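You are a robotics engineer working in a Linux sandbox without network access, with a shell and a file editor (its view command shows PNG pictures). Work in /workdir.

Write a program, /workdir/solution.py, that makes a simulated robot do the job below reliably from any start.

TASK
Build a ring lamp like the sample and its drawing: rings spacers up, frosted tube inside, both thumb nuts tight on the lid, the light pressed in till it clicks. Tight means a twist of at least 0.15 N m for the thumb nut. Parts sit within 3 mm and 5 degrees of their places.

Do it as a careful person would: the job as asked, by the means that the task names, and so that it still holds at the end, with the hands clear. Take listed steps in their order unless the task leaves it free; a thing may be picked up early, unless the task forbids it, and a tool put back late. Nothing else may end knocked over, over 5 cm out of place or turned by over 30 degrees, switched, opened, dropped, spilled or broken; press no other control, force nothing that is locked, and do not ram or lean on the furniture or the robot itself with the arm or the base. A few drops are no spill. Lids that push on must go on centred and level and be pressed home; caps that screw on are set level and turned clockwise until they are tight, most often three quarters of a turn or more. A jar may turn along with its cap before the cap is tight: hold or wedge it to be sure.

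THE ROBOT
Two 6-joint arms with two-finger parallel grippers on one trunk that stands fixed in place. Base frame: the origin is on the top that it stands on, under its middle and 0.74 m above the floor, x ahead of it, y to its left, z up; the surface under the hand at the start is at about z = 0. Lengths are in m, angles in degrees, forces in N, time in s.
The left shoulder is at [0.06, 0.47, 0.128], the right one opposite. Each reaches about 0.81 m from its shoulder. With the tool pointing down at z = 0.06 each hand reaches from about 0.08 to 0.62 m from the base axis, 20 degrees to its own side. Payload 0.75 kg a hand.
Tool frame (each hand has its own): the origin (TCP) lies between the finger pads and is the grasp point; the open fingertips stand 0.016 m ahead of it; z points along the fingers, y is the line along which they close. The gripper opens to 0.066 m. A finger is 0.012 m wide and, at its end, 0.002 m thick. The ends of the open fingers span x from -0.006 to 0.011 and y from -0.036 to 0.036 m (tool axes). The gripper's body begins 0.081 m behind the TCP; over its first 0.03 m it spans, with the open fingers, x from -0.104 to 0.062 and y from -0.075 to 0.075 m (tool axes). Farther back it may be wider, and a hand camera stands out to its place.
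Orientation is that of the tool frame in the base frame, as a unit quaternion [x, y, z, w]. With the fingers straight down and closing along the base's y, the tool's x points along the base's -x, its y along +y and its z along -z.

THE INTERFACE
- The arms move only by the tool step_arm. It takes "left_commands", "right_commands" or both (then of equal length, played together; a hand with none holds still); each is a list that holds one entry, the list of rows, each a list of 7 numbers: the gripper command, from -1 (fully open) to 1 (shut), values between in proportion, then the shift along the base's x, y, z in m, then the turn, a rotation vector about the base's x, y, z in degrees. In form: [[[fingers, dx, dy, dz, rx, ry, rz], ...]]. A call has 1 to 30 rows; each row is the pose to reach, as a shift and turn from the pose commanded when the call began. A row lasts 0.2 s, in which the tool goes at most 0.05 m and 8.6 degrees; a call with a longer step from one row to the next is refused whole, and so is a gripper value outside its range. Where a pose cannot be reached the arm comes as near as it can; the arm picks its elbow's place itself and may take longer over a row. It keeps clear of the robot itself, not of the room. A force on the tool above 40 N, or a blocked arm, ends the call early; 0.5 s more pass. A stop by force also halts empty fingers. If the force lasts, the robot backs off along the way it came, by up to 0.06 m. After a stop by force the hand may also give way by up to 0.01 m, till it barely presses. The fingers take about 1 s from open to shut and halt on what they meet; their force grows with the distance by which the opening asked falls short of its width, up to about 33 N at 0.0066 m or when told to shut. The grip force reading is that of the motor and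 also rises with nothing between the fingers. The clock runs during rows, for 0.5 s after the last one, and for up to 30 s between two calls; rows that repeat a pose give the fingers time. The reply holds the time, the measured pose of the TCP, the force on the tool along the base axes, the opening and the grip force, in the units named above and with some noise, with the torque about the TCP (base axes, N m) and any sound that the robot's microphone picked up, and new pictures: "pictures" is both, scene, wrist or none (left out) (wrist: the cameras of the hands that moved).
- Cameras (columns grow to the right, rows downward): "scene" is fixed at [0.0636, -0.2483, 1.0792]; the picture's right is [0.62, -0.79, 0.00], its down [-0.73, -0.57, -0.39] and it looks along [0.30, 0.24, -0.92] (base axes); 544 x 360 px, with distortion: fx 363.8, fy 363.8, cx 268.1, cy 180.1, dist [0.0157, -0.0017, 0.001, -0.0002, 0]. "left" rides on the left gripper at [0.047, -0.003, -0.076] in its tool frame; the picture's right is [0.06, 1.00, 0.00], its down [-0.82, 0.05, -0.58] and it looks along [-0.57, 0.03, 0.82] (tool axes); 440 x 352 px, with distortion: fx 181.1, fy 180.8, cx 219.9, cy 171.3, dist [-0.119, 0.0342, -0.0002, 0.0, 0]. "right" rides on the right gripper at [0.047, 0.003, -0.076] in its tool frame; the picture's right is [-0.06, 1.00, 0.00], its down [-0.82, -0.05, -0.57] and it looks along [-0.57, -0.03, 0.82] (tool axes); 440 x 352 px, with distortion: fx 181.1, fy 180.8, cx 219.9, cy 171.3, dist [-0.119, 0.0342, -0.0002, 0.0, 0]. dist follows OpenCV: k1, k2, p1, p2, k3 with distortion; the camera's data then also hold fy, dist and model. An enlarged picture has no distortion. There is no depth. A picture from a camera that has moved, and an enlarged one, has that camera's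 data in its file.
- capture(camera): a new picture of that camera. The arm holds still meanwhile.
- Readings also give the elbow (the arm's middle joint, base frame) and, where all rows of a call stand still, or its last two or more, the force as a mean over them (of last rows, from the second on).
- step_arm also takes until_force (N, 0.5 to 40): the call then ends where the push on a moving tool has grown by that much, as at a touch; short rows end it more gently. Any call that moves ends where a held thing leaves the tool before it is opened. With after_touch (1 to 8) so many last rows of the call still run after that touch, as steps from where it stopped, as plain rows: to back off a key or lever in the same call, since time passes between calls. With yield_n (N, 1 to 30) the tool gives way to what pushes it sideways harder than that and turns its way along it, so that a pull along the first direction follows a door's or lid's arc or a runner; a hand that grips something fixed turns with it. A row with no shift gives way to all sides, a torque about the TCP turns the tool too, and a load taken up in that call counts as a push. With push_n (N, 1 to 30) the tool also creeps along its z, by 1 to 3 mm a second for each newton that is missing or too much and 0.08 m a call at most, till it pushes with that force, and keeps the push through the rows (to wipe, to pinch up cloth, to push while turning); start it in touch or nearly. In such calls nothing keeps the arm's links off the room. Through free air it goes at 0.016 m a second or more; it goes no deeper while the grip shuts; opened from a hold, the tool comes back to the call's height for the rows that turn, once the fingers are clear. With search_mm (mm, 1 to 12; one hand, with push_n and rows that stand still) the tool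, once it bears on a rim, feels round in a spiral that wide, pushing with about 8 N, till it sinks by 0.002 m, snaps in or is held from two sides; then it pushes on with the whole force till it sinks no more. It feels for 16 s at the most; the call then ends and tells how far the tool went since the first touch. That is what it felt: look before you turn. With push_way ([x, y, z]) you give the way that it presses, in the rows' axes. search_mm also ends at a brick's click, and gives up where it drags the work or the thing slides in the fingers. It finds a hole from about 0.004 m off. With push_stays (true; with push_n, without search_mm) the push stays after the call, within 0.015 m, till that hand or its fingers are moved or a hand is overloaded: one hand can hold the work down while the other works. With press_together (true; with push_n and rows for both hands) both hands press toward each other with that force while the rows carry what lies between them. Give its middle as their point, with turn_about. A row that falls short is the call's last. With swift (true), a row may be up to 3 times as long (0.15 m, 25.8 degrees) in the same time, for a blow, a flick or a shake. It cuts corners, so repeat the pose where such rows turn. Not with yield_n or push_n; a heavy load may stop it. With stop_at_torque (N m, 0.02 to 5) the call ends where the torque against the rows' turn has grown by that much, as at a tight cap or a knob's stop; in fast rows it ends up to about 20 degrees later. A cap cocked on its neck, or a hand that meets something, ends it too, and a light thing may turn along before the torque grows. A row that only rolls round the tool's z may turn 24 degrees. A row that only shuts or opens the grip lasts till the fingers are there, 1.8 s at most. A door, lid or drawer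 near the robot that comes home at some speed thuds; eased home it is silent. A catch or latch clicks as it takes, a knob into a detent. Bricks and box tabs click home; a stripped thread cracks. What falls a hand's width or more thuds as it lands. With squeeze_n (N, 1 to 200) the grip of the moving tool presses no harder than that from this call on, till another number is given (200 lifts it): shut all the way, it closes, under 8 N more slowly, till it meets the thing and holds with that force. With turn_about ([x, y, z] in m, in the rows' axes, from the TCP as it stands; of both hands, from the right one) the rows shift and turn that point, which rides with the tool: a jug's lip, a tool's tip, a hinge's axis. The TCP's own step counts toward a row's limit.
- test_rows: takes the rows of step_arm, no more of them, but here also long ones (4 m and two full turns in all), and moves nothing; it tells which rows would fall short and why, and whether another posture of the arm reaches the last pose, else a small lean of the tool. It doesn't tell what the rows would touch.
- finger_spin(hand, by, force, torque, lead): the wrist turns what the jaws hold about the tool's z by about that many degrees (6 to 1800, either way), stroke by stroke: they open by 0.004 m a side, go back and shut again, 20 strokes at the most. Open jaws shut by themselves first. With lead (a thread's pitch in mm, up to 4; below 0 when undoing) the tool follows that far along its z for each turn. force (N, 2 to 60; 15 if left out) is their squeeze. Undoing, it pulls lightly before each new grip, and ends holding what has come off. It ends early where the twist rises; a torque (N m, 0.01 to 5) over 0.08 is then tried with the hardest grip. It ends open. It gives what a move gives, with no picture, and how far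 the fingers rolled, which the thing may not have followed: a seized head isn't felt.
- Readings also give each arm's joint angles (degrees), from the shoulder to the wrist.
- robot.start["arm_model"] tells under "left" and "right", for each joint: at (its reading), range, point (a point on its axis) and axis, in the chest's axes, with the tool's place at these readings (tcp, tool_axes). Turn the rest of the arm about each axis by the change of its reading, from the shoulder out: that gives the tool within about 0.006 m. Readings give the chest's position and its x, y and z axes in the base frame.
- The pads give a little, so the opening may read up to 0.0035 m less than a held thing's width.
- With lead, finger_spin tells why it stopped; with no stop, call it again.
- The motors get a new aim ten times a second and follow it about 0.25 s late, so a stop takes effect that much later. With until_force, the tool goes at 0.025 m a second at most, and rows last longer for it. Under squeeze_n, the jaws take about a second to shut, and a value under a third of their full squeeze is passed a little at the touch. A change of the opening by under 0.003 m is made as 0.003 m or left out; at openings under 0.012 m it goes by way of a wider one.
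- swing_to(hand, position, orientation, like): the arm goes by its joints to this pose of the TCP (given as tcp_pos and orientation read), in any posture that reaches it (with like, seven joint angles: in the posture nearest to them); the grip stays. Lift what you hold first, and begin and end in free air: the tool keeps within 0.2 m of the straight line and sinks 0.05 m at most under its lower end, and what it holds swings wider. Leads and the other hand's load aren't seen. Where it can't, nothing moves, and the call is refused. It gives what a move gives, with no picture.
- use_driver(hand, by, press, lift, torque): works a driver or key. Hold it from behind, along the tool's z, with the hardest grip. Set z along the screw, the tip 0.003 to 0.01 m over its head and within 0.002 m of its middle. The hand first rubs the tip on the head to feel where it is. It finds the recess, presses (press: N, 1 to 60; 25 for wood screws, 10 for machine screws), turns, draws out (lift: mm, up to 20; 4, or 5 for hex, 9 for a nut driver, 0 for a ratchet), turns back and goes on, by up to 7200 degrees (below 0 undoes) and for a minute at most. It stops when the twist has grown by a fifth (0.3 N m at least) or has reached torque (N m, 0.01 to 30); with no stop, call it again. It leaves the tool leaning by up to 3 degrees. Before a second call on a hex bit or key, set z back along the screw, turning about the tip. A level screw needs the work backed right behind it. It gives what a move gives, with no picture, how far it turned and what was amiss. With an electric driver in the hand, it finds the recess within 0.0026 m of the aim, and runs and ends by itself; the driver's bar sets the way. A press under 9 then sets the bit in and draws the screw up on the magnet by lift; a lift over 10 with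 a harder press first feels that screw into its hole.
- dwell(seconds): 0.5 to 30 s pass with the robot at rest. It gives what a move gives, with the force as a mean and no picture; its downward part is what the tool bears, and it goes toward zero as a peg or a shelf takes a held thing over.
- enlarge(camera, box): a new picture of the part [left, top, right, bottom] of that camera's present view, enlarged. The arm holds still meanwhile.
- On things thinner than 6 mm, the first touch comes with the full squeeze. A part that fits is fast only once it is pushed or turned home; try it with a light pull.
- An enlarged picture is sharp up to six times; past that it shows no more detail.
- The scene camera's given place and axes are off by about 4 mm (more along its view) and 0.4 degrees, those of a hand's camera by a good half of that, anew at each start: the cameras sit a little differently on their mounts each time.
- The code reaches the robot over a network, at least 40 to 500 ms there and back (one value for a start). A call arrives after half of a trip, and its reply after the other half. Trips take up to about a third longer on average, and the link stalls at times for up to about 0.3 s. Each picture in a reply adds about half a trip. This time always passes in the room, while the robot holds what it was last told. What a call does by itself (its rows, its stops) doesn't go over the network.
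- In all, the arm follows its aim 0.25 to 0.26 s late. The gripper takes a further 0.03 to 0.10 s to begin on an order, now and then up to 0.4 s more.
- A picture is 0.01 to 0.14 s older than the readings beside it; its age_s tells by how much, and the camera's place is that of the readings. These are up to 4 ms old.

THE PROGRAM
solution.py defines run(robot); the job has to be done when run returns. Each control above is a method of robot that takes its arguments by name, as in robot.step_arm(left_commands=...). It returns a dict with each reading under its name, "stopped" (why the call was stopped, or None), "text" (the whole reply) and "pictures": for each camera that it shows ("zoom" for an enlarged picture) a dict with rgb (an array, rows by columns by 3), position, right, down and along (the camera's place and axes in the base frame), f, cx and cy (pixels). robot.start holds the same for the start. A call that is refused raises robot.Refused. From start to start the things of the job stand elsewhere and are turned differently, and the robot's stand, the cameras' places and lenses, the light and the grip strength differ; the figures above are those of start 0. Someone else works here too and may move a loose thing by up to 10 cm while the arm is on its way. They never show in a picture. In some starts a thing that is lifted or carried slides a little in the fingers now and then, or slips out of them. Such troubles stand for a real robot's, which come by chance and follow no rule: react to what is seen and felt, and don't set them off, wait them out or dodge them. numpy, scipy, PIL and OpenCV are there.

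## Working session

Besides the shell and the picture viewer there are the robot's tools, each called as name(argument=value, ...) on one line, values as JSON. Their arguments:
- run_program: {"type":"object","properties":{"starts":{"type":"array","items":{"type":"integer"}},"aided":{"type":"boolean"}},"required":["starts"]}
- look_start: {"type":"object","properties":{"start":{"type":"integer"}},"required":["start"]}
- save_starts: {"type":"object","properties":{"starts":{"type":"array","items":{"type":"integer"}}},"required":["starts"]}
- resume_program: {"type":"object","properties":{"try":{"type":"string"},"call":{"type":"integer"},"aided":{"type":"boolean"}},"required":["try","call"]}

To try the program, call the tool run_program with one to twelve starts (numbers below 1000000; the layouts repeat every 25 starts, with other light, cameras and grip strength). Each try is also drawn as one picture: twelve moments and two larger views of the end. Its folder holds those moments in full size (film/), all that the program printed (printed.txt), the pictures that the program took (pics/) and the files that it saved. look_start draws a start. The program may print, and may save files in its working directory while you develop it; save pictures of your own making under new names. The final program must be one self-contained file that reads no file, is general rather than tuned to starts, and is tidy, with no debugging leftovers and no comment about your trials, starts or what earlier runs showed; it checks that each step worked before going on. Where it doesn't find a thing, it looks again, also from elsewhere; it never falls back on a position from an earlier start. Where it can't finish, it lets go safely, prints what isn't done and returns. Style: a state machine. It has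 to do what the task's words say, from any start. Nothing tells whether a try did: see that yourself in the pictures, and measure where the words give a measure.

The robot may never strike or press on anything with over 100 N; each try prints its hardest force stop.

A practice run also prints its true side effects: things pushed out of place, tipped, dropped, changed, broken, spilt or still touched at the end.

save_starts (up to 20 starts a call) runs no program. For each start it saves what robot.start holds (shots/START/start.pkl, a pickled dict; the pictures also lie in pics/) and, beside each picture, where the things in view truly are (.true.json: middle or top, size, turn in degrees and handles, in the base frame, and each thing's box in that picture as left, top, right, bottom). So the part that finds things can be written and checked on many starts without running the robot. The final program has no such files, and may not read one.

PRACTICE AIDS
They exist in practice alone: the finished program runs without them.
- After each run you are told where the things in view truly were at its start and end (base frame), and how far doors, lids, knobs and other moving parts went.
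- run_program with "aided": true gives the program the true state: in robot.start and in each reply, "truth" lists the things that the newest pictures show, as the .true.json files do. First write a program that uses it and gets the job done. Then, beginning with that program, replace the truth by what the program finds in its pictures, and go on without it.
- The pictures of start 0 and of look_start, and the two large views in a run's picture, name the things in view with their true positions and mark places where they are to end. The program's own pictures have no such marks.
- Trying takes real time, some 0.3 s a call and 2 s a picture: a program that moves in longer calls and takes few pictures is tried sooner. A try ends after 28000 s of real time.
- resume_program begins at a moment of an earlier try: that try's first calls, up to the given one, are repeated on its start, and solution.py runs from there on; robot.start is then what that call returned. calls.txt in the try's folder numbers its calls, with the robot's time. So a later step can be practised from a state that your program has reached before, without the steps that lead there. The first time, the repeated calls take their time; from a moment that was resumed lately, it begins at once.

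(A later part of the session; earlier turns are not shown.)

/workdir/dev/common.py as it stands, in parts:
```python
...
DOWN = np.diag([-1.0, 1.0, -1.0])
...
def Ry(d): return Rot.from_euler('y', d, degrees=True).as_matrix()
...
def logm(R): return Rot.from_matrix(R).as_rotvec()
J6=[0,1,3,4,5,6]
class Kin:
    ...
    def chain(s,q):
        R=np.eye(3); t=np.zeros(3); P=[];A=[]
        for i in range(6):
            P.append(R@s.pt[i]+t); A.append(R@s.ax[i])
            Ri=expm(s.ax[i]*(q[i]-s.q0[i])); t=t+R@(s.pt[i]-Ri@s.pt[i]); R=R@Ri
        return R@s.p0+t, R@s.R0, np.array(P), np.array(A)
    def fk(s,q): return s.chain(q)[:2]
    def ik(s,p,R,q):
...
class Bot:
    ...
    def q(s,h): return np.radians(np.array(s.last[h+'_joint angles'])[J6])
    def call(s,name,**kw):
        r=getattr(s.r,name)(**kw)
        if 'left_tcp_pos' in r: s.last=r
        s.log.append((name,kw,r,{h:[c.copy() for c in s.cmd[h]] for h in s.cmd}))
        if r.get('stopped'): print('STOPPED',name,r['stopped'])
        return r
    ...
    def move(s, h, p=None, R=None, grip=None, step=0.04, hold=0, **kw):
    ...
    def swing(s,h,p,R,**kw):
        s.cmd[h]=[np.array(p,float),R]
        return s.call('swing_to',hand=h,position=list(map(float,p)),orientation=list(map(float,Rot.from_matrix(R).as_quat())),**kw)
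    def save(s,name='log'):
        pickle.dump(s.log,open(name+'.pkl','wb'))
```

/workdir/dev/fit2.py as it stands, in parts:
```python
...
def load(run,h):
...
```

View /workdir/out/m.png

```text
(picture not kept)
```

```bash
cd /workdir; cat > dev/a2.py <<'E'
import sys; sys.path.insert(0,'/workdir/dev')
from vis0 import *
np.set_printoptions(linewidth=200,suppress=True,precision=2)
log=pickle.load(open('runs/006_start8/log.pkl','rb')); kin=Kin(log[0][2],'left'); h='left'
L=[l for l in log if l[0]=='step_arm' and 'left_commands' in l[1] and len(l[1]['left_commands'][0])==1]
for name,kw,r,cmd in L[:32]+L[64:80]:
    qr=np.radians(np.array(r[h+'_joint angles'])[J6]); qc,_=kin.ik(*cmd[h],qr)
    print(r['time'],cmd[h][0]*1000,np.array(r[h+'_tcp_pos'])*1000,np.degrees(qr-qc),r[h+'_wrist_force'])
for l in log[-8:]: print(l[0],l[2].get('left_gripper_width'),l[2].get('left_grip_force'))
E
python3 dev/a2.py
```

```text
26.5 [351.5 250.  200. ] [349.4 249.4 196.8] [ 0.17  0.36  0.2   0.27  0.3  -0.49] [-1.0, 0.4, -3.5]
27.3 [353. 250. 200.] [350.5 249.6 198.6] [ 0.11  0.14  0.08  0.27  0.35 -0.35] [-2.1, 1.6, -2.7]
28.1 [354.5 250.  200. ] [350.7 249.7 199.1] [ 0.25 -0.09  0.25  0.27  0.4  -0.21] [-1.9, 1.5, -3.9]
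28.9 [356. 250. 200.] [351.7 249.9 199.8] [ 0.29 -0.31  0.43  0.27  0.35 -0.07] [-3.0, 1.9, -3.0]
29.8 [357.5 250.  200. ] [353.1 250.7 201. ] [ 0.23 -0.54  0.51  0.27  0.29  0.07] [-5.2, 1.6, -2.5]
30.5 [359. 250. 200.] [354.2 250.5 202.2] [ 0.27 -0.77  0.6   0.27  0.24  0.11] [-5.2, 2.3, -2.6]
31.3 [360.5 250.  200. ] [355.7 251.1 201.8] [ 0.1  -0.8   0.68  0.27  0.18  0.05] [-5.7, 2.9, -2.8]
32.1 [362. 250. 200.] [356.8 250.5 202.3] [ 0.24 -0.93  0.67  0.27  0.23  0.08] [-5.2, 1.9, -3.2]
32.9 [360.5 250.  200. ] [357.3 250.9 202.3] [ 0.   -0.7   0.38  0.27  0.28 -0.15] [-1.5, 1.1, -1.7]
33.7 [359. 250. 200.] [357.3 250.9 202.4] [-0.13 -0.47  0.1   0.27  0.34 -0.29] [-1.6, 1.4, -0.9]
34.4 [357.5 250.  200. ] [357.3 251.  202.6] [-0.27 -0.24 -0.19  0.27  0.39 -0.43] [3.1, -1.4, 2.2]
35.2 [356. 250. 200.] [356.9 250.9 201.6] [-0.41 -0.01 -0.37  0.27  0.35 -0.57] [4.3, -3.6, 1.9]
36.0 [354.5 250.  200. ] [356.2 251.5 200.7] [-0.55  0.21 -0.45  0.27  0.4  -0.71] [6.3, -3.9, 1.9]
36.8 [353. 250. 200.] [354.4 251.6 200.4] [-0.49  0.14 -0.32  0.27  0.45 -0.65] [6.1, -3.3, 1.9]
37.6 [351.5 250.  200. ] [352.9 251.6 201.4] [-0.53  0.06 -0.3   0.27  0.4  -0.59] [6.5, -3.6, 1.5]
38.4 [350. 250. 200.] [351.3 251.8 201.1] [-0.47  0.09 -0.38  0.27  0.45 -0.63] [5.5, -3.3, 1.9]
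39.1 [348.5 250.  200. ] [350.1 251.8 201.6] [-0.52  0.11 -0.45  0.27  0.5  -0.67] [5.9, -3.5, 2.0]
39.9 [347. 250. 200.] [348.8 251.8 201.9] [-0.56  0.14 -0.52  0.27  0.55 -0.62] [5.8, -4.1, 2.4]
40.7 [345.5 250.  200. ] [347.6 252.  201.2] [-0.6   0.16 -0.39  0.27  0.49 -0.66] [6.2, -4.7, 1.7]
41.5 [344. 250. 200.] [346.8 251.6 201.8] [-0.55  0.28 -0.66  0.27  0.54 -0.71] [5.4, -3.7, 2.0]
42.2 [342.5 250.  200. ] [344.8 251.8 201.4] [-0.6   0.21 -0.53  0.27  0.49 -0.75] [5.8, -4.6, 2.0]
43.0 [341. 250. 200.] [343.4 252.1 200.8] [-0.65  0.23 -0.39  0.27  0.43 -0.8 ] [6.1, -2.8, 1.6]
43.8 [339.5 250.  200. ] [341.2 251.5 201.9] [-0.59  0.05 -0.45  0.27  0.47 -0.65] [6.0, -4.1, 2.0]
44.6 [338. 250. 200.] [339.7 250.7 201.5] [-0.44  0.27 -0.62  0.27  0.51 -0.6 ] [5.7, -3.6, 2.5]
45.4 [339.5 250.  200. ] [339.6 250.7 201.5] [-0.29  0.05 -0.35  0.27  0.47 -0.45] [4.7, -3.5, 2.1]
46.2 [341. 250. 200.] [339.6 250.8 201.5] [-0.15 -0.17 -0.09  0.27  0.43 -0.3 ] [1.9, -1.8, -0.6]
46.9 [342.5 250.  200. ] [339.4 250.9 201.6] [ 0.   -0.39  0.17  0.27  0.39 -0.15] [-1.9, 1.7, -2.3]
47.7 [344. 250. 200.] [339.5 250.9 201.7] [ 0.15 -0.62  0.44  0.27  0.44 -0.01] [-2.9, 2.7, -1.8]
48.5 [345.5 250.  200. ] [339.9 250.8 202.3] [ 0.3  -0.84  0.61  0.27  0.39  0.14] [-4.7, 2.9, -3.0]
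49.3 [347. 250. 200.] [342.2 250.7 202.8] [ 0.24 -0.86  0.48  0.27  0.35  0.08] [-5.5, 3.3, -2.5]
50.0 [348.5 250.  200. ] [343.7 250.5 202.5] [ 0.28 -0.89  0.55  0.27  0.3   0.13] [-5.7, 2.8, -3.8]
50.8 [350. 250. 200.] [344.5 250.4 202.9] [ 0.33 -0.91  0.52  0.27  0.35  0.17] [-5.2, 2.6, -3.8]
76.7 [350.  250.  201.5] [349.5 248.4 201.1] [ 0.13  0.41 -0.32  0.27  0.37 -0.03] [3.5, -3.5, 0.2]
77.4 [350. 250. 203.] [349.  248.9 201.2] [ 0.13  0.44 -0.06  0.27  0.29 -0.03] [0.4, -1.3, -2.6]
78.2 [350.  250.  204.5] [348.5 249.4 201.2] [ 0.13  0.36  0.1   0.27  0.2  -0.03] [0.7, 0.0, -3.7]
79.0 [350. 250. 206.] [348.  249.7 202. ] [ 0.13  0.28  0.36  0.27  0.12 -0.03] [0.0, -1.9, -3.0]
79.7 [350.  250.  207.5] [347.9 249.9 203.9] [ 0.13  0.3   0.33  0.27  0.24 -0.03] [-1.3, 0.0, -3.6]
80.5 [350. 250. 209.] [348.1 249.8 205.9] [ 0.13  0.32  0.19  0.27  0.36 -0.03] [-1.6, -1.2, -3.4]
81.3 [350.  250.  210.5] [348.8 249.9 207.7] [ 0.03  0.34  0.16  0.27  0.27 -0.13] [-1.9, 0.6, -2.8]
82.1 [350. 250. 212.] [348.7 249.9 209. ] [ 0.03  0.35  0.13  0.27  0.29 -0.13] [-2.2, 0.2, -3.7]
82.8 [350.  250.  210.5] [348.8 249.9 209.2] [ 0.03  0.34 -0.14  0.27  0.57 -0.13] [-1.0, -0.4, -3.1]
83.6 [350. 250. 209.] [349.5 249.5 209.5] [ 0.03  0.22 -0.41  0.27  0.66 -0.13] [2.7, -2.8, 0.1]
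84.4 [350.  250.  207.5] [349.9 249.2 209.5] [ 0.03  0.2  -0.67  0.27  0.74 -0.13] [3.7, -2.9, 1.4]
85.2 [350. 250. 206.] [350.6 248.8 208.7] [ 0.03  0.18 -0.84  0.27  0.62 -0.13] [4.6, -3.8, 3.5]
86.0 [350.  250.  204.5] [350.4 249.  206.5] [ 0.03  0.16 -0.6   0.27  0.5  -0.13] [4.7, -3.2, 2.3]
86.7 [350. 250. 203.] [350.5 249.  205.3] [-0.07  0.14 -0.66  0.27  0.59 -0.23] [4.8, -4.4, 1.8]
87.5 [350.  250.  201.5] [350.1 249.5 203.8] [-0.07  0.11 -0.62  0.27  0.67 -0.23] [4.7, -5.0, 1.5]
88.3 [350. 250. 200.] [350.2 249.6 202.5] [-0.07  0.09 -0.58  0.27  0.55 -0.23] [3.7, -3.7, 2.8]
step_arm 0.066 0.1
capture None None
step_arm 0.0235 0.0
capture None None
capture None None
step_arm 0.0 21.7
capture None None
capture None None
```

```bash
cd /workdir; cat > dev/e3.py <<'E'
def run(robot):
    b=Bot(robot); h='left'; kin=b.kin[h]
    try:
        r=b.swing(h,[0.31,0.08,0.2],Ry(15)@DOWN); print(r['text'])
        qc,_=kin.ik(*b.cmd[h],b.q(h)); b.call('dwell',seconds=1)
        for k in range(3):
            for s in [1]*30+[-1]*44+[1]*14:
                qc=qc+np.radians(0.04)*s*np.array([[1,0,0,1,0,0],[0,1,0,0,0,1],[0,0,1,0,1,0]][k]); b.move(h,*kin.fk(qc))
        for amp in (2,-2,1.5,-1.5):
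            b.move(h,*kin.fk(qc+np.radians(amp)));
            for i in range(3): b.call('dwell',seconds=0.5)
            b.call('dwell',seconds=3)
    finally:
        b.save()
E
cat dev/common.py dev/e3.py > solution.py
cat > dev/a3.py <<'E'
import sys; sys.path.insert(0,'/workdir/dev')
from vis0 import *
np.set_printoptions(linewidth=200,suppress=True,precision=3)
for run in ['005_start8','005_start16','005_start2']:
  log=pickle.load(open(f'runs/{run}/log.pkl','rb'))
  for h in ('left','right'):
    kin=Kin(log[0][2],h); E=[]
    for name,kw,r,cmd in log[1:]:
        if h+'_commands' in kw:
            p,R=kin.fk(np.radians(np.array(r[h+'_joint angles'])[J6])); E.append(np.r_[(p-r[h+'_tcp_pos'])*1000,np.degrees(logm(R@Rot.from_quat(r[h+'_orientation']).as_matrix().T))])
    P=kin.pt; print(h,np.mean(E,0),np.std(E,0),np.linalg.norm(P[2]-P[1]),np.linalg.norm(P[4]-P[2]),np.linalg.norm(kin.p0-P[4]), log[0][2]['chest position'], kin.R0.T@(kin.p0-P[4])*1000)
E
python3 dev/a3.py
```

```text
left [-0.022  0.016 -0.075  0.018  0.022  0.017] [0.185 0.221 0.26  0.048 0.064 0.063] 0.30589903563103954 0.30003709770626696 0.19965683058688474 [-0.0, 0.0001, 0.128] [  0.127   0.046 199.657]
right [ 0.063  0.019  0.048  0.017 -0.02  -0.023] [0.204 0.205 0.29  0.071 0.06  0.064] 0.3059194992150713 0.29997549899950166 0.19974215879478222 [-0.0, 0.0001, 0.128] [  0.04   -0.048 199.742]
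left [-0.02  -0.111  0.143 -0.026 -0.006 -0.014] [0.18  0.177 0.248 0.053 0.046 0.053] 0.3058999346191496 0.3000110331304501 0.199757202623585 [-0.0, -0.0, 0.1279] [  0.046   0.005 199.757]
right [ 0.     0.022  0.021  0.019 -0.019  0.002] [0.17  0.205 0.246 0.06  0.056 0.052] 0.3058964203778789 0.2999818327832537 0.19973384790765936 [-0.0, -0.0, 0.1279] [  0.02    0.033 199.734]
left [ 0.026 -0.141  0.05  -0.023 -0.    -0.011] [0.244 0.173 0.263 0.057 0.063 0.06 ] 0.3058697271715526 0.2999603473794495 0.19974368575752274 [0.0003, -0.0001, 0.1279] [  0.081  -0.043 199.744]
right [-0.051 -0.002 -0.099 -0.008  0.016 -0.   ] [0.214 0.173 0.266 0.058 0.062 0.07 ] 0.3058948348697637 0.2999671315327731 0.19974388601406554 [0.0003, -0.0001, 0.1279] [  0.111   0.036 199.744]
```

run_program(starts=[8])

```text
start 8: the program ran to its end; ended at 242 s after 286 calls; force stops 0; side effects: none; picture: runs/007_start8/film.png
truly, at the start (base frame, m): lamp base middle [0.368, 0.035, 0.078], turned -92.0 degrees; frosted tube middle [0.41, -0.469, 0.055], turned -96.0 degrees; lamp lid middle [0.236, 0.474, 0.005], turned -13.0 degrees; small lamp ring middle [0.189, -0.142, 0.007], turned -75.0 degrees; medium lamp ring middle [0.275, 0.33, 0.007], turned -130.0 degrees; large lamp ring middle [0.452, -0.139, 0.007], turned -71.0 degrees; widest lamp ring middle [0.43, 0.2, 0.007], turned -20.0 degrees; widest lamp ring middle [0.259, -0.305, 0.007], turned -95.0 degrees; large lamp ring middle [0.44, 0.404, 0.007], turned -41.0 degrees; medium lamp ring middle [0.548, -0.32, 0.007], turned -108.0 degrees; small lamp ring middle [0.22, 0.175, 0.007], turned -161.0 degrees; thumb nut middle [0.192, 0.061, 0.008], turned -129.0 degrees; thumb nut middle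 [0.24, -0.044, 0.008], turned -79.0 degrees; lamp light middle [0.477, -0.015, 0.018], turned -75.0 degrees
truly, at the end (base frame, m): lamp base middle [0.368, 0.035, 0.078], turned -92.0 degrees; frosted tube middle [0.41, -0.469, 0.055], turned -96.0 degrees; lamp lid middle [0.236, 0.474, 0.005], turned -13.0 degrees; small lamp ring middle [0.189, -0.142, 0.007], turned -75.0 degrees; medium lamp ring middle [0.275, 0.33, 0.007], turned -130.0 degrees; large lamp ring middle [0.452, -0.139, 0.007], turned -71.0 degrees; widest lamp ring middle [0.43, 0.2, 0.007], turned -20.0 degrees; widest lamp ring middle [0.259, -0.305, 0.007], turned -95.0 degrees; large lamp ring middle [0.44, 0.404, 0.007], turned -41.0 degrees; medium lamp ring middle [0.548, -0.32, 0.007], turned -108.0 degrees; small lamp ring middle [0.22, 0.175, 0.007], turned -161.0 degrees; thumb nut middle [0.192, 0.061, 0.008], turned -129.0 degrees; thumb nut middle [0.24, -0.044, 0.008], turned -79.0 degrees; lamp light middle [0.477, -0.015, 0.018], turned -75.0 degrees
time: 1.0
left_tcp_pos: [0.3077, 0.0812, 0.1913]
left_orientation: [0.005, 0.991, 0.011, -0.135]
left_wrist_force: [-6.3, 8.1, -3.4]
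left_moment: [-0.03, -0.08, -0.08]
left_gripper_width: 0.066
left_grip_force: 0.1
left_joint angles: [52.5, 28.7, 0.0, 57.2, 11.9, 104.4, 53.9]
left_elbow: [0.1789, 0.3141, 0.3619]
right_tcp_pos: [0.3023, -0.1834, 0.2709]
right_orientation: [-0.002, 1.0, -0.006, -0.006]
right_wrist_force: [3.4, 3.0, 1.8]
right_moment: [-0.02, 0.07, 0.04]
right_gripper_width: 0.066
right_grip_force: 0.1
right_joint angles: [49.8, 4.5, 0.0, 76.3, 0.1, 100.2, 49.5]
right_elbow: [0.113, -0.4071, 0.4219]
chest position: [-0.0, 0.0001, 0.128]
chest axes: [[1.0, 0.0, 0.0], [0.0, 1.0, 0.0], [0.0, 0.0, 1.0]]
```

```bash
cd /workdir; cat > dev/a4.py <<'E'
import sys; sys.path.insert(0,'/workdir/dev')
from vis0 import *
np.set_printoptions(linewidth=200,suppress=True,precision=2)
log=pickle.load(open('runs/007_start8/log.pkl','rb')); h='left'; kin=Kin(log[0][2],h)
def qest(r):
    qr=np.radians(np.array(r[h+'_joint angles'])[J6]); p=np.array(r[h+'_tcp_pos']); R=Rot.from_quat(r[h+'_orientation']).as_matrix(); el=np.array(r[h+'_elbow'])
    def res(q):
        pp,RR,P,A=kin.chain(q); return np.r_[(q-qr)/np.radians(0.035),(pp-p)/0.00007,logm(RR@R.T)/np.radians(0.04),(P[2]-el)/0.00007]
    return least_squares(res,qr).x
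q0=None; Q=[];C=[]
for name,kw,r,cmd in log[2:]:
    q=qest(r); qc,_=kin.ik(*cmd[h],q)
    if q0 is None: q0=qc
    Q.append(np.degrees(q-q0)); C.append(np.degrees(qc-q0))
Q=np.array(Q);C=np.array(C)
for k,js in enumerate([(0,3),(1,5),(2,4)]):
    s=slice(1+88*k,1+88*(k+1))
    for j in js: print('joint',j,' '.join(f'{100*v:.0f}' for v in Q[s,j]))
print('cmd',' '.join(f'{100*v:.0f}' for v in C[1:89,0]))
for i in range(265,len(Q)): print(log[i+2][2]['time'],Q[i]-C[i])
E
python3 dev/a4.py
```

```text
joint 0 23 24 23 25 25 25 26 26 28 32 38 38 38 39 40 41 54 68 70 71 72 72 72 72 72 81 82 93 94 95 95 96 96 96 98 99 98 98 97 97 97 96 97 96 95 95 83 80 75 74 73 73 69 51 51 40 38 27 29 19 21 20 19 18 5 4 1 1 -2 -16 -17 -20 -25 -30 -33 -34 -34 -35 -35 -35 -35 -35 -34 -33 -34 -34 -32 -33
joint 3 -11 -10 -10 -15 -15 -15 -15 -15 -13 -7 8 19 20 20 27 28 18 20 21 20 21 80 83 84 84 86 86 80 78 79 79 79 79 79 73 73 81 81 80 82 82 81 59 58 54 53 59 59 36 32 30 31 30 29 28 25 26 18 -4 10 4 -6 -6 -7 -23 -24 -24 -24 -22 -28 -31 -34 -32 -38 -38 -39 -40 -40 -41 -41 -40 -40 -40 -39 -32 -29 -26 -3
joint 1 90 91 90 91 91 91 90 91 91 91 93 92 93 99 100 100 99 118 119 118 120 120 120 120 121 121 130 130 131 140 140 140 148 148 148 148 149 149 148 149 149 149 155 154 154 155 154 154 154 154 155 154 154 154 154 154 147 147 148 149 148 147 145 147 147 144 144 142 143 141 141 141 126 126 126 124 123 123 122 122 122 122 121 120 119 119 118 119
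joint 5 9 2 2 1 1 3 14 14 14 14 14 16 16 17 13 13 15 13 13 12 50 51 50 54 53 53 61 60 60 96 96 92 92 93 93 94 92 93 93 94 95 96 92 93 93 87 83 83 83 83 79 79 79 63 53 54 52 52 52 28 24 24 26 22 22 20 14 10 11 11 11 12 13 14 7 7 -5 -3 -3 -8 -9 -9 -7 -7 -7 -7 -7 -7
joint 2 35 36 48 48 50 50 51 52 82 87 85 84 81 79 79 80 81 81 119 123 125 129 129 135 136 137 142 147 147 176 178 178 176 176 174 173 169 168 167 166 166 146 139 136 137 99 99 99 99 99 100 97 97 95 94 93 71 69 67 54 50 49 28 28 27 28 28 28 66 72 70 59 55 2 4 4 4 4 19 25 25 24 51 53 55 67 100 79
joint 4 16 18 10 10 -6 -6 4 4 6 7 51 52 52 52 49 54 55 55 46 42 53 66 69 67 84 86 77 76 76 80 84 84 93 92 92 88 90 91 89 60 60 76 78 79 75 67 57 57 39 38 38 20 20 29 29 28 26 26 24 24 26 24 29 16 17 6 -1 -32 -79 -85 -69 -51 -50 -24 -57 -56 -56 -56 -77 -66 -66 -62 -74 -46 -47 -56 -73 5
cmd 4 8 12 16 20 24 28 32 36 40 44 48 52 56 60 64 68 72 76 80 84 88 92 96 100 104 108 112 116 120 116 112 108 104 100 96 92 88 84 80 76 72 68 64 60 56 52 48 44 40 36 32 28 24 20 16 12 8 4 -0 -4 -8 -12 -16 -20 -24 -28 -32 -36 -40 -44 -48 -52 -56 -52 -48 -44 -40 -36 -32 -28 -24 -20 -16 -12 -8 -4 -0
211.9 [ 0.03  0.36 -0.13 -0.28 -0.08 -0.06]
213.1 [ 0.04  0.38  0.1  -0.14 -0.01  0.05]
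214.1 [ 0.04  0.37  0.16 -0.13 -0.02  0.05]
215.2 [ 0.06  0.39  0.17 -0.16 -0.01  0.01]
218.8 [ 0.05  0.39  0.28 -0.16 -0.06  0.04]
219.8 [0.05 2.01 0.77 0.13 0.4  0.45]
220.8 [-0.03  1.94  0.62  0.16  0.39  0.38]
221.9 [-0.04  1.93  0.57  0.18  0.4   0.33]
222.9 [-0.02  1.93  0.55  0.17  0.35  0.34]
226.5 [-0.04  1.81  0.53  0.13  0.33  0.32]
227.5 [-0.26  0.55 -0.14 -0.24 -0.07 -0.48]
228.6 [-0.21  0.68 -0.13 -0.28  0.17 -0.35]
229.6 [-0.19  0.75 -0.17 -0.29  0.23 -0.34]
230.8 [-0.19  0.77 -0.15 -0.28  0.25 -0.39]
234.5 [-0.17  0.77 -0.06 -0.29  0.25 -0.38]
235.5 [-0.03  1.87  1.37  0.11 -0.06  0.13]
236.6 [-0.03  1.84  1.3   0.04 -0.16  0.02]
237.6 [-0.01  1.85  1.19  0.03 -0.17  0.04]
238.7 [-0.02  1.84  1.16  0.05 -0.16  0.03]
242.2 [-0.09  1.74  1.09  0.09 -0.12  0.01]
```

```bash
cd /workdir; cat >> dev/a4.py <<'E'
print()
for i in range(228,265):
    r=log[i+2][2]; p,R,P,A=kin.chain(np.radians(Q[i])+q0); J=np.vstack([np.cross(A,p-P).T,A.T])
    print(r['time'],(Q[i]*100).round(),(C[i]*100).round()[[2,4]],(np.array(r[h+'_tcp_pos'])-log[i+2][3][h][0])*1000,J.T@np.r_[r[h+'_wrist_force'],r[h+'_moment']])
E
python3 dev/a4.py | tail -37
```

```text
182.6 [-13. 109.  97.  -7.  20. -14.] [32. 32.] [  0.89   0.87 -11.79] [ 0.28 -0.38 -1.03  0.21 -0.71 -0.04]
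183.3 [-13. 109.  97.  -7.  20. -14.] [28. 28.] [  0.74   1.07 -11.95] [ 0.06  0.28 -0.08  0.   -0.31 -0.01]
184.1 [-12. 108.  95.  -8.  29.  -7.] [24. 24.] [  0.39   1.57 -11.91] [ 0.13  1.12  1.51 -0.16  0.65 -0.07]
184.9 [-12. 108.  94.  -8.  29.  -7.] [20. 20.] [  0.24   1.68 -11.98] [-0.34  0.37  0.89 -0.25  0.59 -0.02]
185.7 [-11. 108.  93.  -7.  28.  -7.] [16. 16.] [  0.09   1.78 -12.14] [-0.51  0.54  0.99 -0.36  0.61 -0.  ]
186.5 [-11. 110.  71.  -6.  26. -11.] [12. 12.] [  0.35   1.39 -11.51] [ 0.91  0.79  2.42  0.05  1.7  -0.06]
187.2 [-10. 109.  69.  -5.  26. -11.] [8. 8.] [  0.2    1.49 -11.57] [ 0.7   1.01  2.04  0.04  1.25 -0.  ]
188.0 [-10. 109.  67.  -9.  24. -10.] [4. 4.] [  0.15   1.6  -11.63] [ 0.43  0.71  1.88 -0.05  1.28 -0.05]
188.8 [-11. 109.  54.  -6.  24. -10.] [ 0. -0.] [  0.3   1.5 -11.2] [ 0.05  0.63  1.58 -0.18  1.1  -0.08]
189.6 [-11. 110.  50.  -7.  26. -10.] [-4. -4.] [  0.15   1.7  -11.27] [ 0.19  0.8   1.28 -0.09  0.72 -0.02]
190.3 [-11. 109.  49.  -4.  24. -10.] [-8. -8.] [  0.     1.81 -11.33] [ 0.02  1.13  1.34 -0.17  0.6  -0.01]
191.2 [-10. 109.  28.  -6.  29.  -8.] [-12. -12.] [  0.15   1.61 -10.5 ] [-0.04  0.92  1.79 -0.22  1.09 -0.  ]
192.0 [ -9. 110.  28.  -7.  16.  -9.] [-16. -16.] [  0.21   1.42 -10.76] [ 0.02  0.82  1.25 -0.19  0.7  -0.02]
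192.8 [ -9. 109.  27.  -6.  17.  -8.] [-20. -20.] [  0.06   1.62 -10.83] [ 0.    0.6   0.89 -0.12  0.52 -0.03]
193.6 [ -9. 109.  28.  -8.   6.  -9.] [-24. -24.] [  0.11   1.62 -11.1 ] [ 0.01 -0.11  0.29 -0.03  0.37  0.  ]
194.3 [-10. 108.  28.  -5.  -1. -10.] [-28. -28.] [  0.06   1.63 -11.27] [-0.55  0.23 -0.04 -0.28 -0.11  0.02]
195.1 [-11. 110.  28.  -7. -32.  -6.] [-32. -32.] [  0.71   0.93 -11.73] [-0.4  -0.53 -1.89  0.03 -1.37  0.  ]
195.9 [ -8. 108.  66.  -6. -79.  -4.] [-36. -36.] [  0.47   0.63 -13.7 ] [-0.91 -0.8  -2.43 -0.14 -1.73  0.03]
196.7 [ -9. 107.  72.  -6. -85.  -5.] [-40. -40.] [  0.32   0.84 -14.07] [-0.67 -0.5  -1.65 -0.12 -1.18  0.02]
197.5 [ -9. 107.  70.  -3. -69.  -9.] [-44. -44.] [ -0.13   1.44 -14.04] [ 0.02  0.62  0.69 -0.1   0.18 -0.02]
198.3 [-10. 100.  59.  -5. -51.  -8.] [-48. -48.] [ -0.28   1.94 -13.21] [ 0.01  1.72  2.15 -0.3   0.91 -0.08]
199.0 [ -9. 101.  55.  -5. -50.  -8.] [-52. -52.] [ -0.43   2.04 -13.28] [ 0.15  1.05  1.6  -0.15  0.86  0.01]
200.0 [ -8. 100.   2.  -4. -24.  -8.] [-56. -56.] [ -0.17   1.65 -10.75] [ 0.62  1.01  1.54  0.02  0.84 -0.05]
200.8 [ -9. 100.   4.  -4. -57. -10.] [-52. -52.] [  0.57   0.64 -10.88] [-0.12  0.19 -0.09 -0.06 -0.18 -0.01]
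201.6 [ -8. 100.   4.  -4. -56. -10.] [-48. -48.] [  0.62   0.44 -10.71] [-0.3  -0.07 -0.41 -0.1  -0.35 -0.05]
202.3 [ -8. 100.   4.  -4. -56. -10.] [-44. -44.] [  0.77   0.24 -10.54] [-0.13 -0.04 -0.47 -0.05 -0.42  0.02]
203.1 [ -8. 100.   4.  -4. -56. -10.] [-40. -40.] [  0.92   0.04 -10.37] [ 0.23 -0.11 -0.4   0.14 -0.3   0.  ]
203.9 [ -5. 100.  19.  -1. -77. -10.] [-36. -36.] [  0.97  -0.67 -10.9 ] [-0.49 -0.74 -1.91 -0.01 -1.27  0.  ]
204.7 [ -6.  99.  25.  -0. -66. -10.] [-32. -32.] [  0.81  -0.37 -10.83] [-0.51  0.11 -0.16 -0.27 -0.26 -0.02]
205.4 [ -6.  99.  25.  -0. -66. -10.] [-28. -28.] [  0.96  -0.57 -10.67] [ 0.12 -0.02 -0.19 -0.02 -0.24 -0.03]
206.2 [ -7.  99.  24.   4. -62. -10.] [-24. -24.] [  1.01  -0.78 -10.5 ] [-0.07  0.08 -0.65 -0.03 -0.7  -0.03]
207.0 [ -6.  99.  51.   6. -74.  -6.] [-20. -20.] [  0.76  -0.68 -11.63] [-0.72 -0.64 -1.95 -0.15 -1.35 -0.03]
208.0 [ -6. 100.  53.   9. -46.  -5.] [-16. -16.] [  0.21  -0.18 -11.46] [-0.02  0.62  0.11 -0.08 -0.29 -0.06]
208.8 [ -6. 100.  55.  -3. -47. -11.] [-12. -12.] [  0.65  -0.09 -11.5 ] [-0.2  -0.28 -1.17  0.09 -0.87 -0.07]
209.5 [ -5.  98.  67.  -7. -56. -12.] [-8. -8.] [  0.8   -0.19 -11.73] [-0.56 -0.55 -1.85  0.02 -1.34 -0.03]
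210.3 [ -5.  98. 100.  -9. -73.  -9.] [-4. -4.] [  0.75  -0.1  -13.17] [-0.35  0.41 -0.59 -0.09 -0.84 -0.05]
211.1 [-6. 97. 79.  0.  5. -9.] [ 0. -0.] [ -0.5   1.3 -11.5] [ 0.43  1.21  2.28 -0.15  1.32  0.02]
```

```bash
cd /workdir; cat > dev/e4.py <<'E'
def run(robot):
    b=Bot(robot); h='left'; kin=b.kin[h]
    try:
        P=np.array([0.31,0.08,0.18]); R=Ry(15)@DOWN
        b.swing(h,P,R); b.call('dwell',seconds=1)
        for i in range(12): b.move(h)
        for i in range(4): b.move(h,hold=10)
        for i in range(12): b.move(h,P+[0,0,0.00001*(i+1)])
        for i in range(12): b.move(h,P+[0,0,0.0001*(i+1)])
        for i in range(8):
            b.move(h,P+[0,0,0.02]); b.move(h,P,step=0.002)
        for i in range(8):
            b.move(h,P+[0,0,0.02]); b.move(h,P,step=0.05)
        for i in range(25): b.move(h,P-[0,0,0.0005*(i+1)])
    finally:
        b.save()
E
cat dev/common.py dev/e4.py > solution.py
cat > dev/a5.py <<'E'
import sys; sys.path.insert(0,'/workdir/dev')
from vis0 import *
np.set_printoptions(linewidth=200,suppress=True,precision=1)
log=pickle.load(open(f'runs/{sys.argv[1]}/log.pkl','rb')); h='left'; kin=Kin(log[0][2],h)
def qest(r):
    qr=np.radians(np.array(r[h+'_joint angles'])[J6]); p=np.array(r[h+'_tcp_pos']); R=Rot.from_quat(r[h+'_orientation']).as_matrix(); el=np.array(r[h+'_elbow'])
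    def res(q):
        pp,RR,P,A=kin.chain(q); return np.r_[(q-qr)/np.radians(0.035),(pp-p)/0.00007,logm(RR@R.T)/np.radians(0.04),(P[2]-el)/0.00007]
    return least_squares(res,qr).x
for i,(name,kw,r,cmd) in enumerate(log[1:]):
    if 42<=i<74 and i%2==0: continue
    q=qest(r); qc,_=kin.ik(*cmd[h],q)
    print(i,r['time'],(np.degrees(q-qc)*100).round().astype(int),(np.array(r[h+'_tcp_pos'])-cmd[h][0])*1000,r[h+'_wrist_force'])
E
```

```text
(no output)
```

run_program(starts=[8], aided=true)

```text
start 8: the program ran to its end; ended at 101 s after 99 calls; force stops 0; side effects: none; picture: runs/008_start8/film.png
truly, at the start (base frame, m): lamp base middle [0.368, 0.035, 0.078], turned -92.0 degrees; frosted tube middle [0.41, -0.469, 0.055], turned -96.0 degrees; lamp lid middle [0.236, 0.474, 0.005], turned -13.0 degrees; small lamp ring middle [0.189, -0.142, 0.007], turned -75.0 degrees; medium lamp ring middle [0.275, 0.33, 0.007], turned -130.0 degrees; large lamp ring middle [0.452, -0.139, 0.007], turned -71.0 degrees; widest lamp ring middle [0.43, 0.2, 0.007], turned -20.0 degrees; widest lamp ring middle [0.259, -0.305, 0.007], turned -95.0 degrees; large lamp ring middle [0.44, 0.404, 0.007], turned -41.0 degrees; medium lamp ring middle [0.548, -0.32, 0.007], turned -108.0 degrees; small lamp ring middle [0.22, 0.175, 0.007], turned -161.0 degrees; thumb nut middle [0.192, 0.061, 0.008], turned -129.0 degrees; thumb nut middle [0.24, -0.044, 0.008], turned -79.0 degrees; lamp light middle [0.477, -0.015, 0.018], turned -75.0 degrees
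truly, at the end (base frame, m): lamp base middle [0.368, 0.035, 0.078], turned -92.0 degrees; frosted tube middle [0.41, -0.469, 0.055], turned -96.0 degrees; lamp lid middle [0.236, 0.474, 0.005], turned -13.0 degrees; small lamp ring middle [0.189, -0.142, 0.007], turned -75.0 degrees; medium lamp ring middle [0.275, 0.33, 0.007], turned -130.0 degrees; large lamp ring middle [0.452, -0.139, 0.007], turned -71.0 degrees; widest lamp ring middle [0.43, 0.2, 0.007], turned -20.0 degrees; widest lamp ring middle [0.259, -0.305, 0.007], turned -95.0 degrees; large lamp ring middle [0.44, 0.404, 0.007], turned -41.0 degrees; medium lamp ring middle [0.548, -0.32, 0.007], turned -108.0 degrees; small lamp ring middle [0.22, 0.175, 0.007], turned -161.0 degrees; thumb nut middle [0.192, 0.061, 0.008], turned -129.0 degrees; thumb nut middle [0.24, -0.044, 0.008], turned -79.0 degrees; lamp light middle [0.477, -0.015, 0.018], turned -75.0 degrees
```

```bash
cd /workdir; python3 dev/a5.py 008_start8
```

```text
0 1.0 [ 39  64 -13 -39  27 -12] [-1.6 -0.8 -4.6] [-1.0, 1.1, 1.2]
1 2.6 [ 35  71  -2 -27  26  -9] [-1.7 -0.8 -5.7] [-2.4, 2.1, 0.0]
2 3.3 [ 35  71  -1 -27  25  -9] [-1.7 -0.8 -5.8] [-1.4, 2.0, 1.3]
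3 4.1 [ 34  71   0 -28  25  -9] [-1.6 -0.7 -5.9] [-2.4, 2.3, -0.1]
4 4.9 [ 32  78  -6 -25  30 -10] [-1.6 -0.7 -6. ] [-2.1, 2.7, 0.1]
5 5.7 [ 30  77  33 -26 -16  -9] [-1.3 -0.9 -8. ] [3.2, -3.9, 2.2]
6 6.5 [ 30  77  34 -26 -16 -10] [-1.3 -0.8 -8.1] [3.2, -3.4, 2.0]
7 7.2 [ 30  77  39 -26 -20 -10] [-1.3 -0.8 -8.3] [2.2, -2.5, 2.2]
8 8.0 [ 30  77  39 -29 -17  -9] [-1.3 -0.7 -8.3] [2.3, -3.0, 1.4]
9 8.8 [ 29  77  42 -27 -19  -6] [-1.3 -0.6 -8.4] [2.2, -3.3, 2.2]
10 9.6 [ 26  77  44 -23 -17  -7] [-1.3 -0.5 -8.5] [2.7, -3.0, 1.5]
11 10.4 [ 28  78  46 -21 -19  -6] [-1.5 -0.6 -8.7] [2.4, -3.1, 1.4]
12 11.1 [ 24  85  39 -16 -12  -8] [-1.5 -0.5 -8.8] [1.9, -2.4, 1.7]
13 11.9 [ 23  85  43 -16 -15  -8] [-1.4 -0.5 -8.9] [1.3, -2.9, 1.8]
14 14.7 [ 22  85  46 -18 -15  -9] [-1.4 -0.3 -9.1] [1.5, -2.8, 1.9]
15 17.5 [ 20  86  50 -23 -15  -5] [-1.1  0.  -9.5] [0.3, -2.2, 1.4]
16 20.3 [ 17  86  56 -16 -17  -7] [-1.1  0.1 -9.7] [0.8, -1.9, 1.5]
17 23.0 [ 15  87  58 -16 -17  -8] [-1.   0.2 -9.8] [0.5, -0.7, 1.2]
18 23.8 [ 15  86  58 -16 -16  -8] [-1.   0.3 -9.8] [0.6, -0.9, 1.0]
19 24.6 [ 15  86  59 -16 -16  -8] [-1.   0.3 -9.8] [0.8, -0.6, 0.3]
20 25.4 [ 14  88  58 -17 -17  -8] [-0.9  0.3 -9.9] [0.0, -1.6, 0.8]
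21 26.1 [ 14  88  59 -17 -18  -8] [-0.9  0.3 -9.9] [1.1, -0.5, 0.2]
22 26.9 [ 14  87  59 -17 -17  -9] [-0.9  0.4 -9.9] [0.0, -0.5, 0.7]
23 27.7 [ 14  87  62 -17 -21  -9] [ -0.9   0.4 -10.1] [-0.1, -0.5, 0.6]
24 28.5 [ 14  87  63 -17 -21  -9] [ -0.9   0.4 -10.1] [0.5, -0.5, 0.9]
25 29.3 [ 13  87  62 -18 -22  -9] [ -0.8   0.4 -10.1] [0.3, -0.2, 1.8]
26 30.0 [ 13  87  63 -19 -21  -9] [ -0.8   0.5 -10.1] [0.9, -1.2, 0.8]
27 30.8 [ 12  86  66 -18 -23 -10] [ -0.8   0.5 -10.1] [0.0, -0.8, 0.3]
28 31.6 [ 13  86  65 -17 -26  -9] [ -0.8   0.3 -10.1] [1.0, -1.6, 0.7]
29 32.4 [ 13  86  65 -17 -26  -9] [ -0.8   0.3 -10.1] [-1.0, 0.0, 0.3]
30 33.1 [ 13  86  65 -17 -25  -9] [ -0.8   0.3 -10.1] [-0.1, -1.4, 0.3]
31 33.9 [ 12  86  67 -18 -27 -10] [ -0.7   0.4 -10.2] [-0.6, -1.1, -0.9]
32 34.7 [ 12  86  69 -19 -29 -11] [ -0.7   0.4 -10.3] [0.5, -0.5, 0.5]
33 35.5 [ 12  86  71 -19 -31 -11] [ -0.7   0.4 -10.4] [-0.3, -0.2, 0.5]
34 36.3 [ 12  86  74 -19 -33 -11] [ -0.7   0.4 -10.6] [0.8, -0.1, 0.5]
35 37.0 [ 12  86  76 -19 -35 -12] [ -0.7   0.4 -10.7] [1.0, -0.3, 1.2]
36 37.8 [ 12  86  78 -19 -37 -12] [ -0.7   0.4 -10.8] [1.3, -0.5, -0.6]
37 38.6 [ 11  86  79 -19 -28 -12] [ -0.8   0.7 -10.8] [-3.0, 3.4, -1.9]
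38 39.4 [ 11  86  80 -19 -29 -13] [ -0.8   0.7 -10.8] [-1.1, 1.3, -1.1]
39 40.1 [ 11  86  82 -19 -31 -13] [ -0.8   0.7 -10.9] [-1.3, 1.4, -1.6]
40 40.9 [ 11  87  82 -19 -31 -13] [ -0.8   0.7 -11. ] [-0.6, 1.8, -2.2]
41 41.7 [ 11  87  82 -20 -33 -14] [ -0.7   0.7 -11. ] [-1.5, 1.9, -1.6]
43 45.1 [ 11  87  -3 -10  -3  32] [ 0.1 -0.9 -6.9] [2.4, -3.0, 2.6]
45 48.5 [ 14  88  36  -6 -21  42] [-0.6 -0.6 -8.8] [3.4, -5.0, 2.9]
47 51.8 [ 11  88  19  -9 -15  36] [-0.1 -0.7 -8.1] [3.0, -4.3, 3.1]
49 55.2 [ 11  89  55  -7 -19  29] [-0.8  0.  -9.8] [4.1, -4.4, 2.6]
51 58.5 [11 88 26 -5 -8 30] [-0.5 -0.4 -8.3] [1.4, -3.2, 3.0]
53 61.9 [  8  88  30  -7 -15  34] [-0.2 -0.3 -8.6] [1.6, -4.8, 2.4]
55 65.2 [  9  86  57  -8 -30  43] [-0.5  0.  -9.7] [3.5, -4.4, 1.5]
57 68.6 [  8  87  27  -8 -24  28] [ 0.1 -0.6 -8.4] [3.2, -3.7, 2.5]
59 70.2 [  9  89  -2 -12  -9  10] [ 0.5 -1.  -7.2] [1.2, -2.4, 2.7]
61 71.7 [ 4 99 27  2 -2 28] [-0.4 -0.3 -9.3] [4.0, -5.3, 1.5]
63 73.3 [ 3 99 13  1 10  8] [-0.2 -0.3 -8.5] [3.4, -5.8, 2.6]
65 74.8 [  0  99  59  -5 -27  18] [ -0.1   0.2 -11. ] [3.6, -5.9, 2.1]
67 76.4 [  2  99  47   1 -21  31] [ -0.3  -0.2 -10.3] [4.5, -4.7, 2.3]
69 77.9 [  2  97  63   0 -39  29] [ -0.2  -0.2 -11. ] [2.9, -5.8, 1.5]
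71 79.5 [  2  97  43  -3 -19  31] [-0.1 -0.1 -9.9] [4.6, -5.2, 2.3]
73 81.1 [ 0 98 -3 -3 -2 38] [ 0.6 -0.8 -7.9] [2.6, -4.6, 2.3]
74 81.8 [  2  99  14  -2 -24  28] [ 0.6 -1.1 -8.8] [3.1, -4.2, 2.3]
75 82.6 [  2  98   8  -1 -15  30] [ 0.5 -1.  -8.4] [1.8, -3.9, 2.1]
76 83.4 [ 1 99  0  2 -5 32] [ 0.5 -1.  -8. ] [2.9, -3.9, 1.9]
77 84.2 [  1  99  16   2 -19  26] [ 0.4 -0.9 -8.8] [2.7, -4.0, 2.3]
78 85.2 [  0  99  16   1 -12  16] [ 0.3 -0.6 -8.8] [1.0, -0.8, 1.2]
79 85.9 [  0 100   6   1  -5  18] [ 0.4 -0.7 -8.4] [1.1, -3.1, 1.7]
80 86.7 [  0 100  28   2 -26  22] [ 0.3 -0.7 -9.6] [3.5, -4.1, 2.5]
81 87.5 [  1 100  21   2 -16  24] [ 0.2 -0.6 -9.2] [2.8, -3.3, 2.1]
82 88.3 [  0 100  14   2 -10  25] [ 0.3 -0.6 -8.8] [1.7, -3.3, 2.2]
83 89.0 [  0 100   6   3  -1  28] [ 0.2 -0.6 -8.4] [2.1, -2.5, 1.7]
84 89.8 [ -1 100  39   2 -23  10] [  0.1  -0.2 -10. ] [3.7, -5.1, 2.0]
85 90.6 [ -1 100  30   2 -15  11] [ 0.1 -0.2 -9.6] [3.2, -4.8, 1.6]
86 91.4 [ -1 101  22   2  -5  13] [ 0.1 -0.1 -9.2] [1.6, -2.2, 0.9]
87 92.2 [ -1 101  14   2   3  15] [ 0.1 -0.1 -8.8] [1.7, -2.7, 1.3]
88 92.9 [ -1 101   4   2  13  17] [ 0.1 -0.1 -8.3] [1.7, -2.1, 1.2]
89 93.7 [ -2 101  24   3 -13  21] [ 0.3 -0.3 -9.3] [3.8, -4.6, 1.4]
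90 94.5 [ -2 101  16   3  -4  23] [ 0.3 -0.3 -8.9] [1.8, -2.9, 1.2]
91 95.3 [  1 100  29   2  -7  14] [-0.2 -0.1 -9.4] [4.0, -4.8, 3.1]
92 96.1 [  0 100  52  -4 -21  17] [ -0.2   0.4 -10.6] [4.1, -5.3, 3.2]
93 96.8 [ -1  99  44  -4 -18  19] [ -0.1   0.3 -10.2] [2.6, -3.6, 1.7]
94 97.6 [-1 99 36 -4 -8 15] [-0.1  0.4 -9.8] [2.8, -3.7, 2.0]
95 98.4 [  0 100  39  -3 -23  16] [  0.1  -0.1 -10. ] [3.3, -4.4, 1.7]
96 99.2 [ -3  99  61  -3 -23  20] [ -0.2   0.7 -11. ] [-1.5, 1.0, -0.7]
97 100.0 [ -3  99  52  -3 -14  22] [ -0.2   0.7 -10.5] [0.6, -0.1, 0.7]
98 100.8 [-3 99 42 -3 -5 24] [ -0.1   0.7 -10. ] [0.7, -1.0, 0.2]
```

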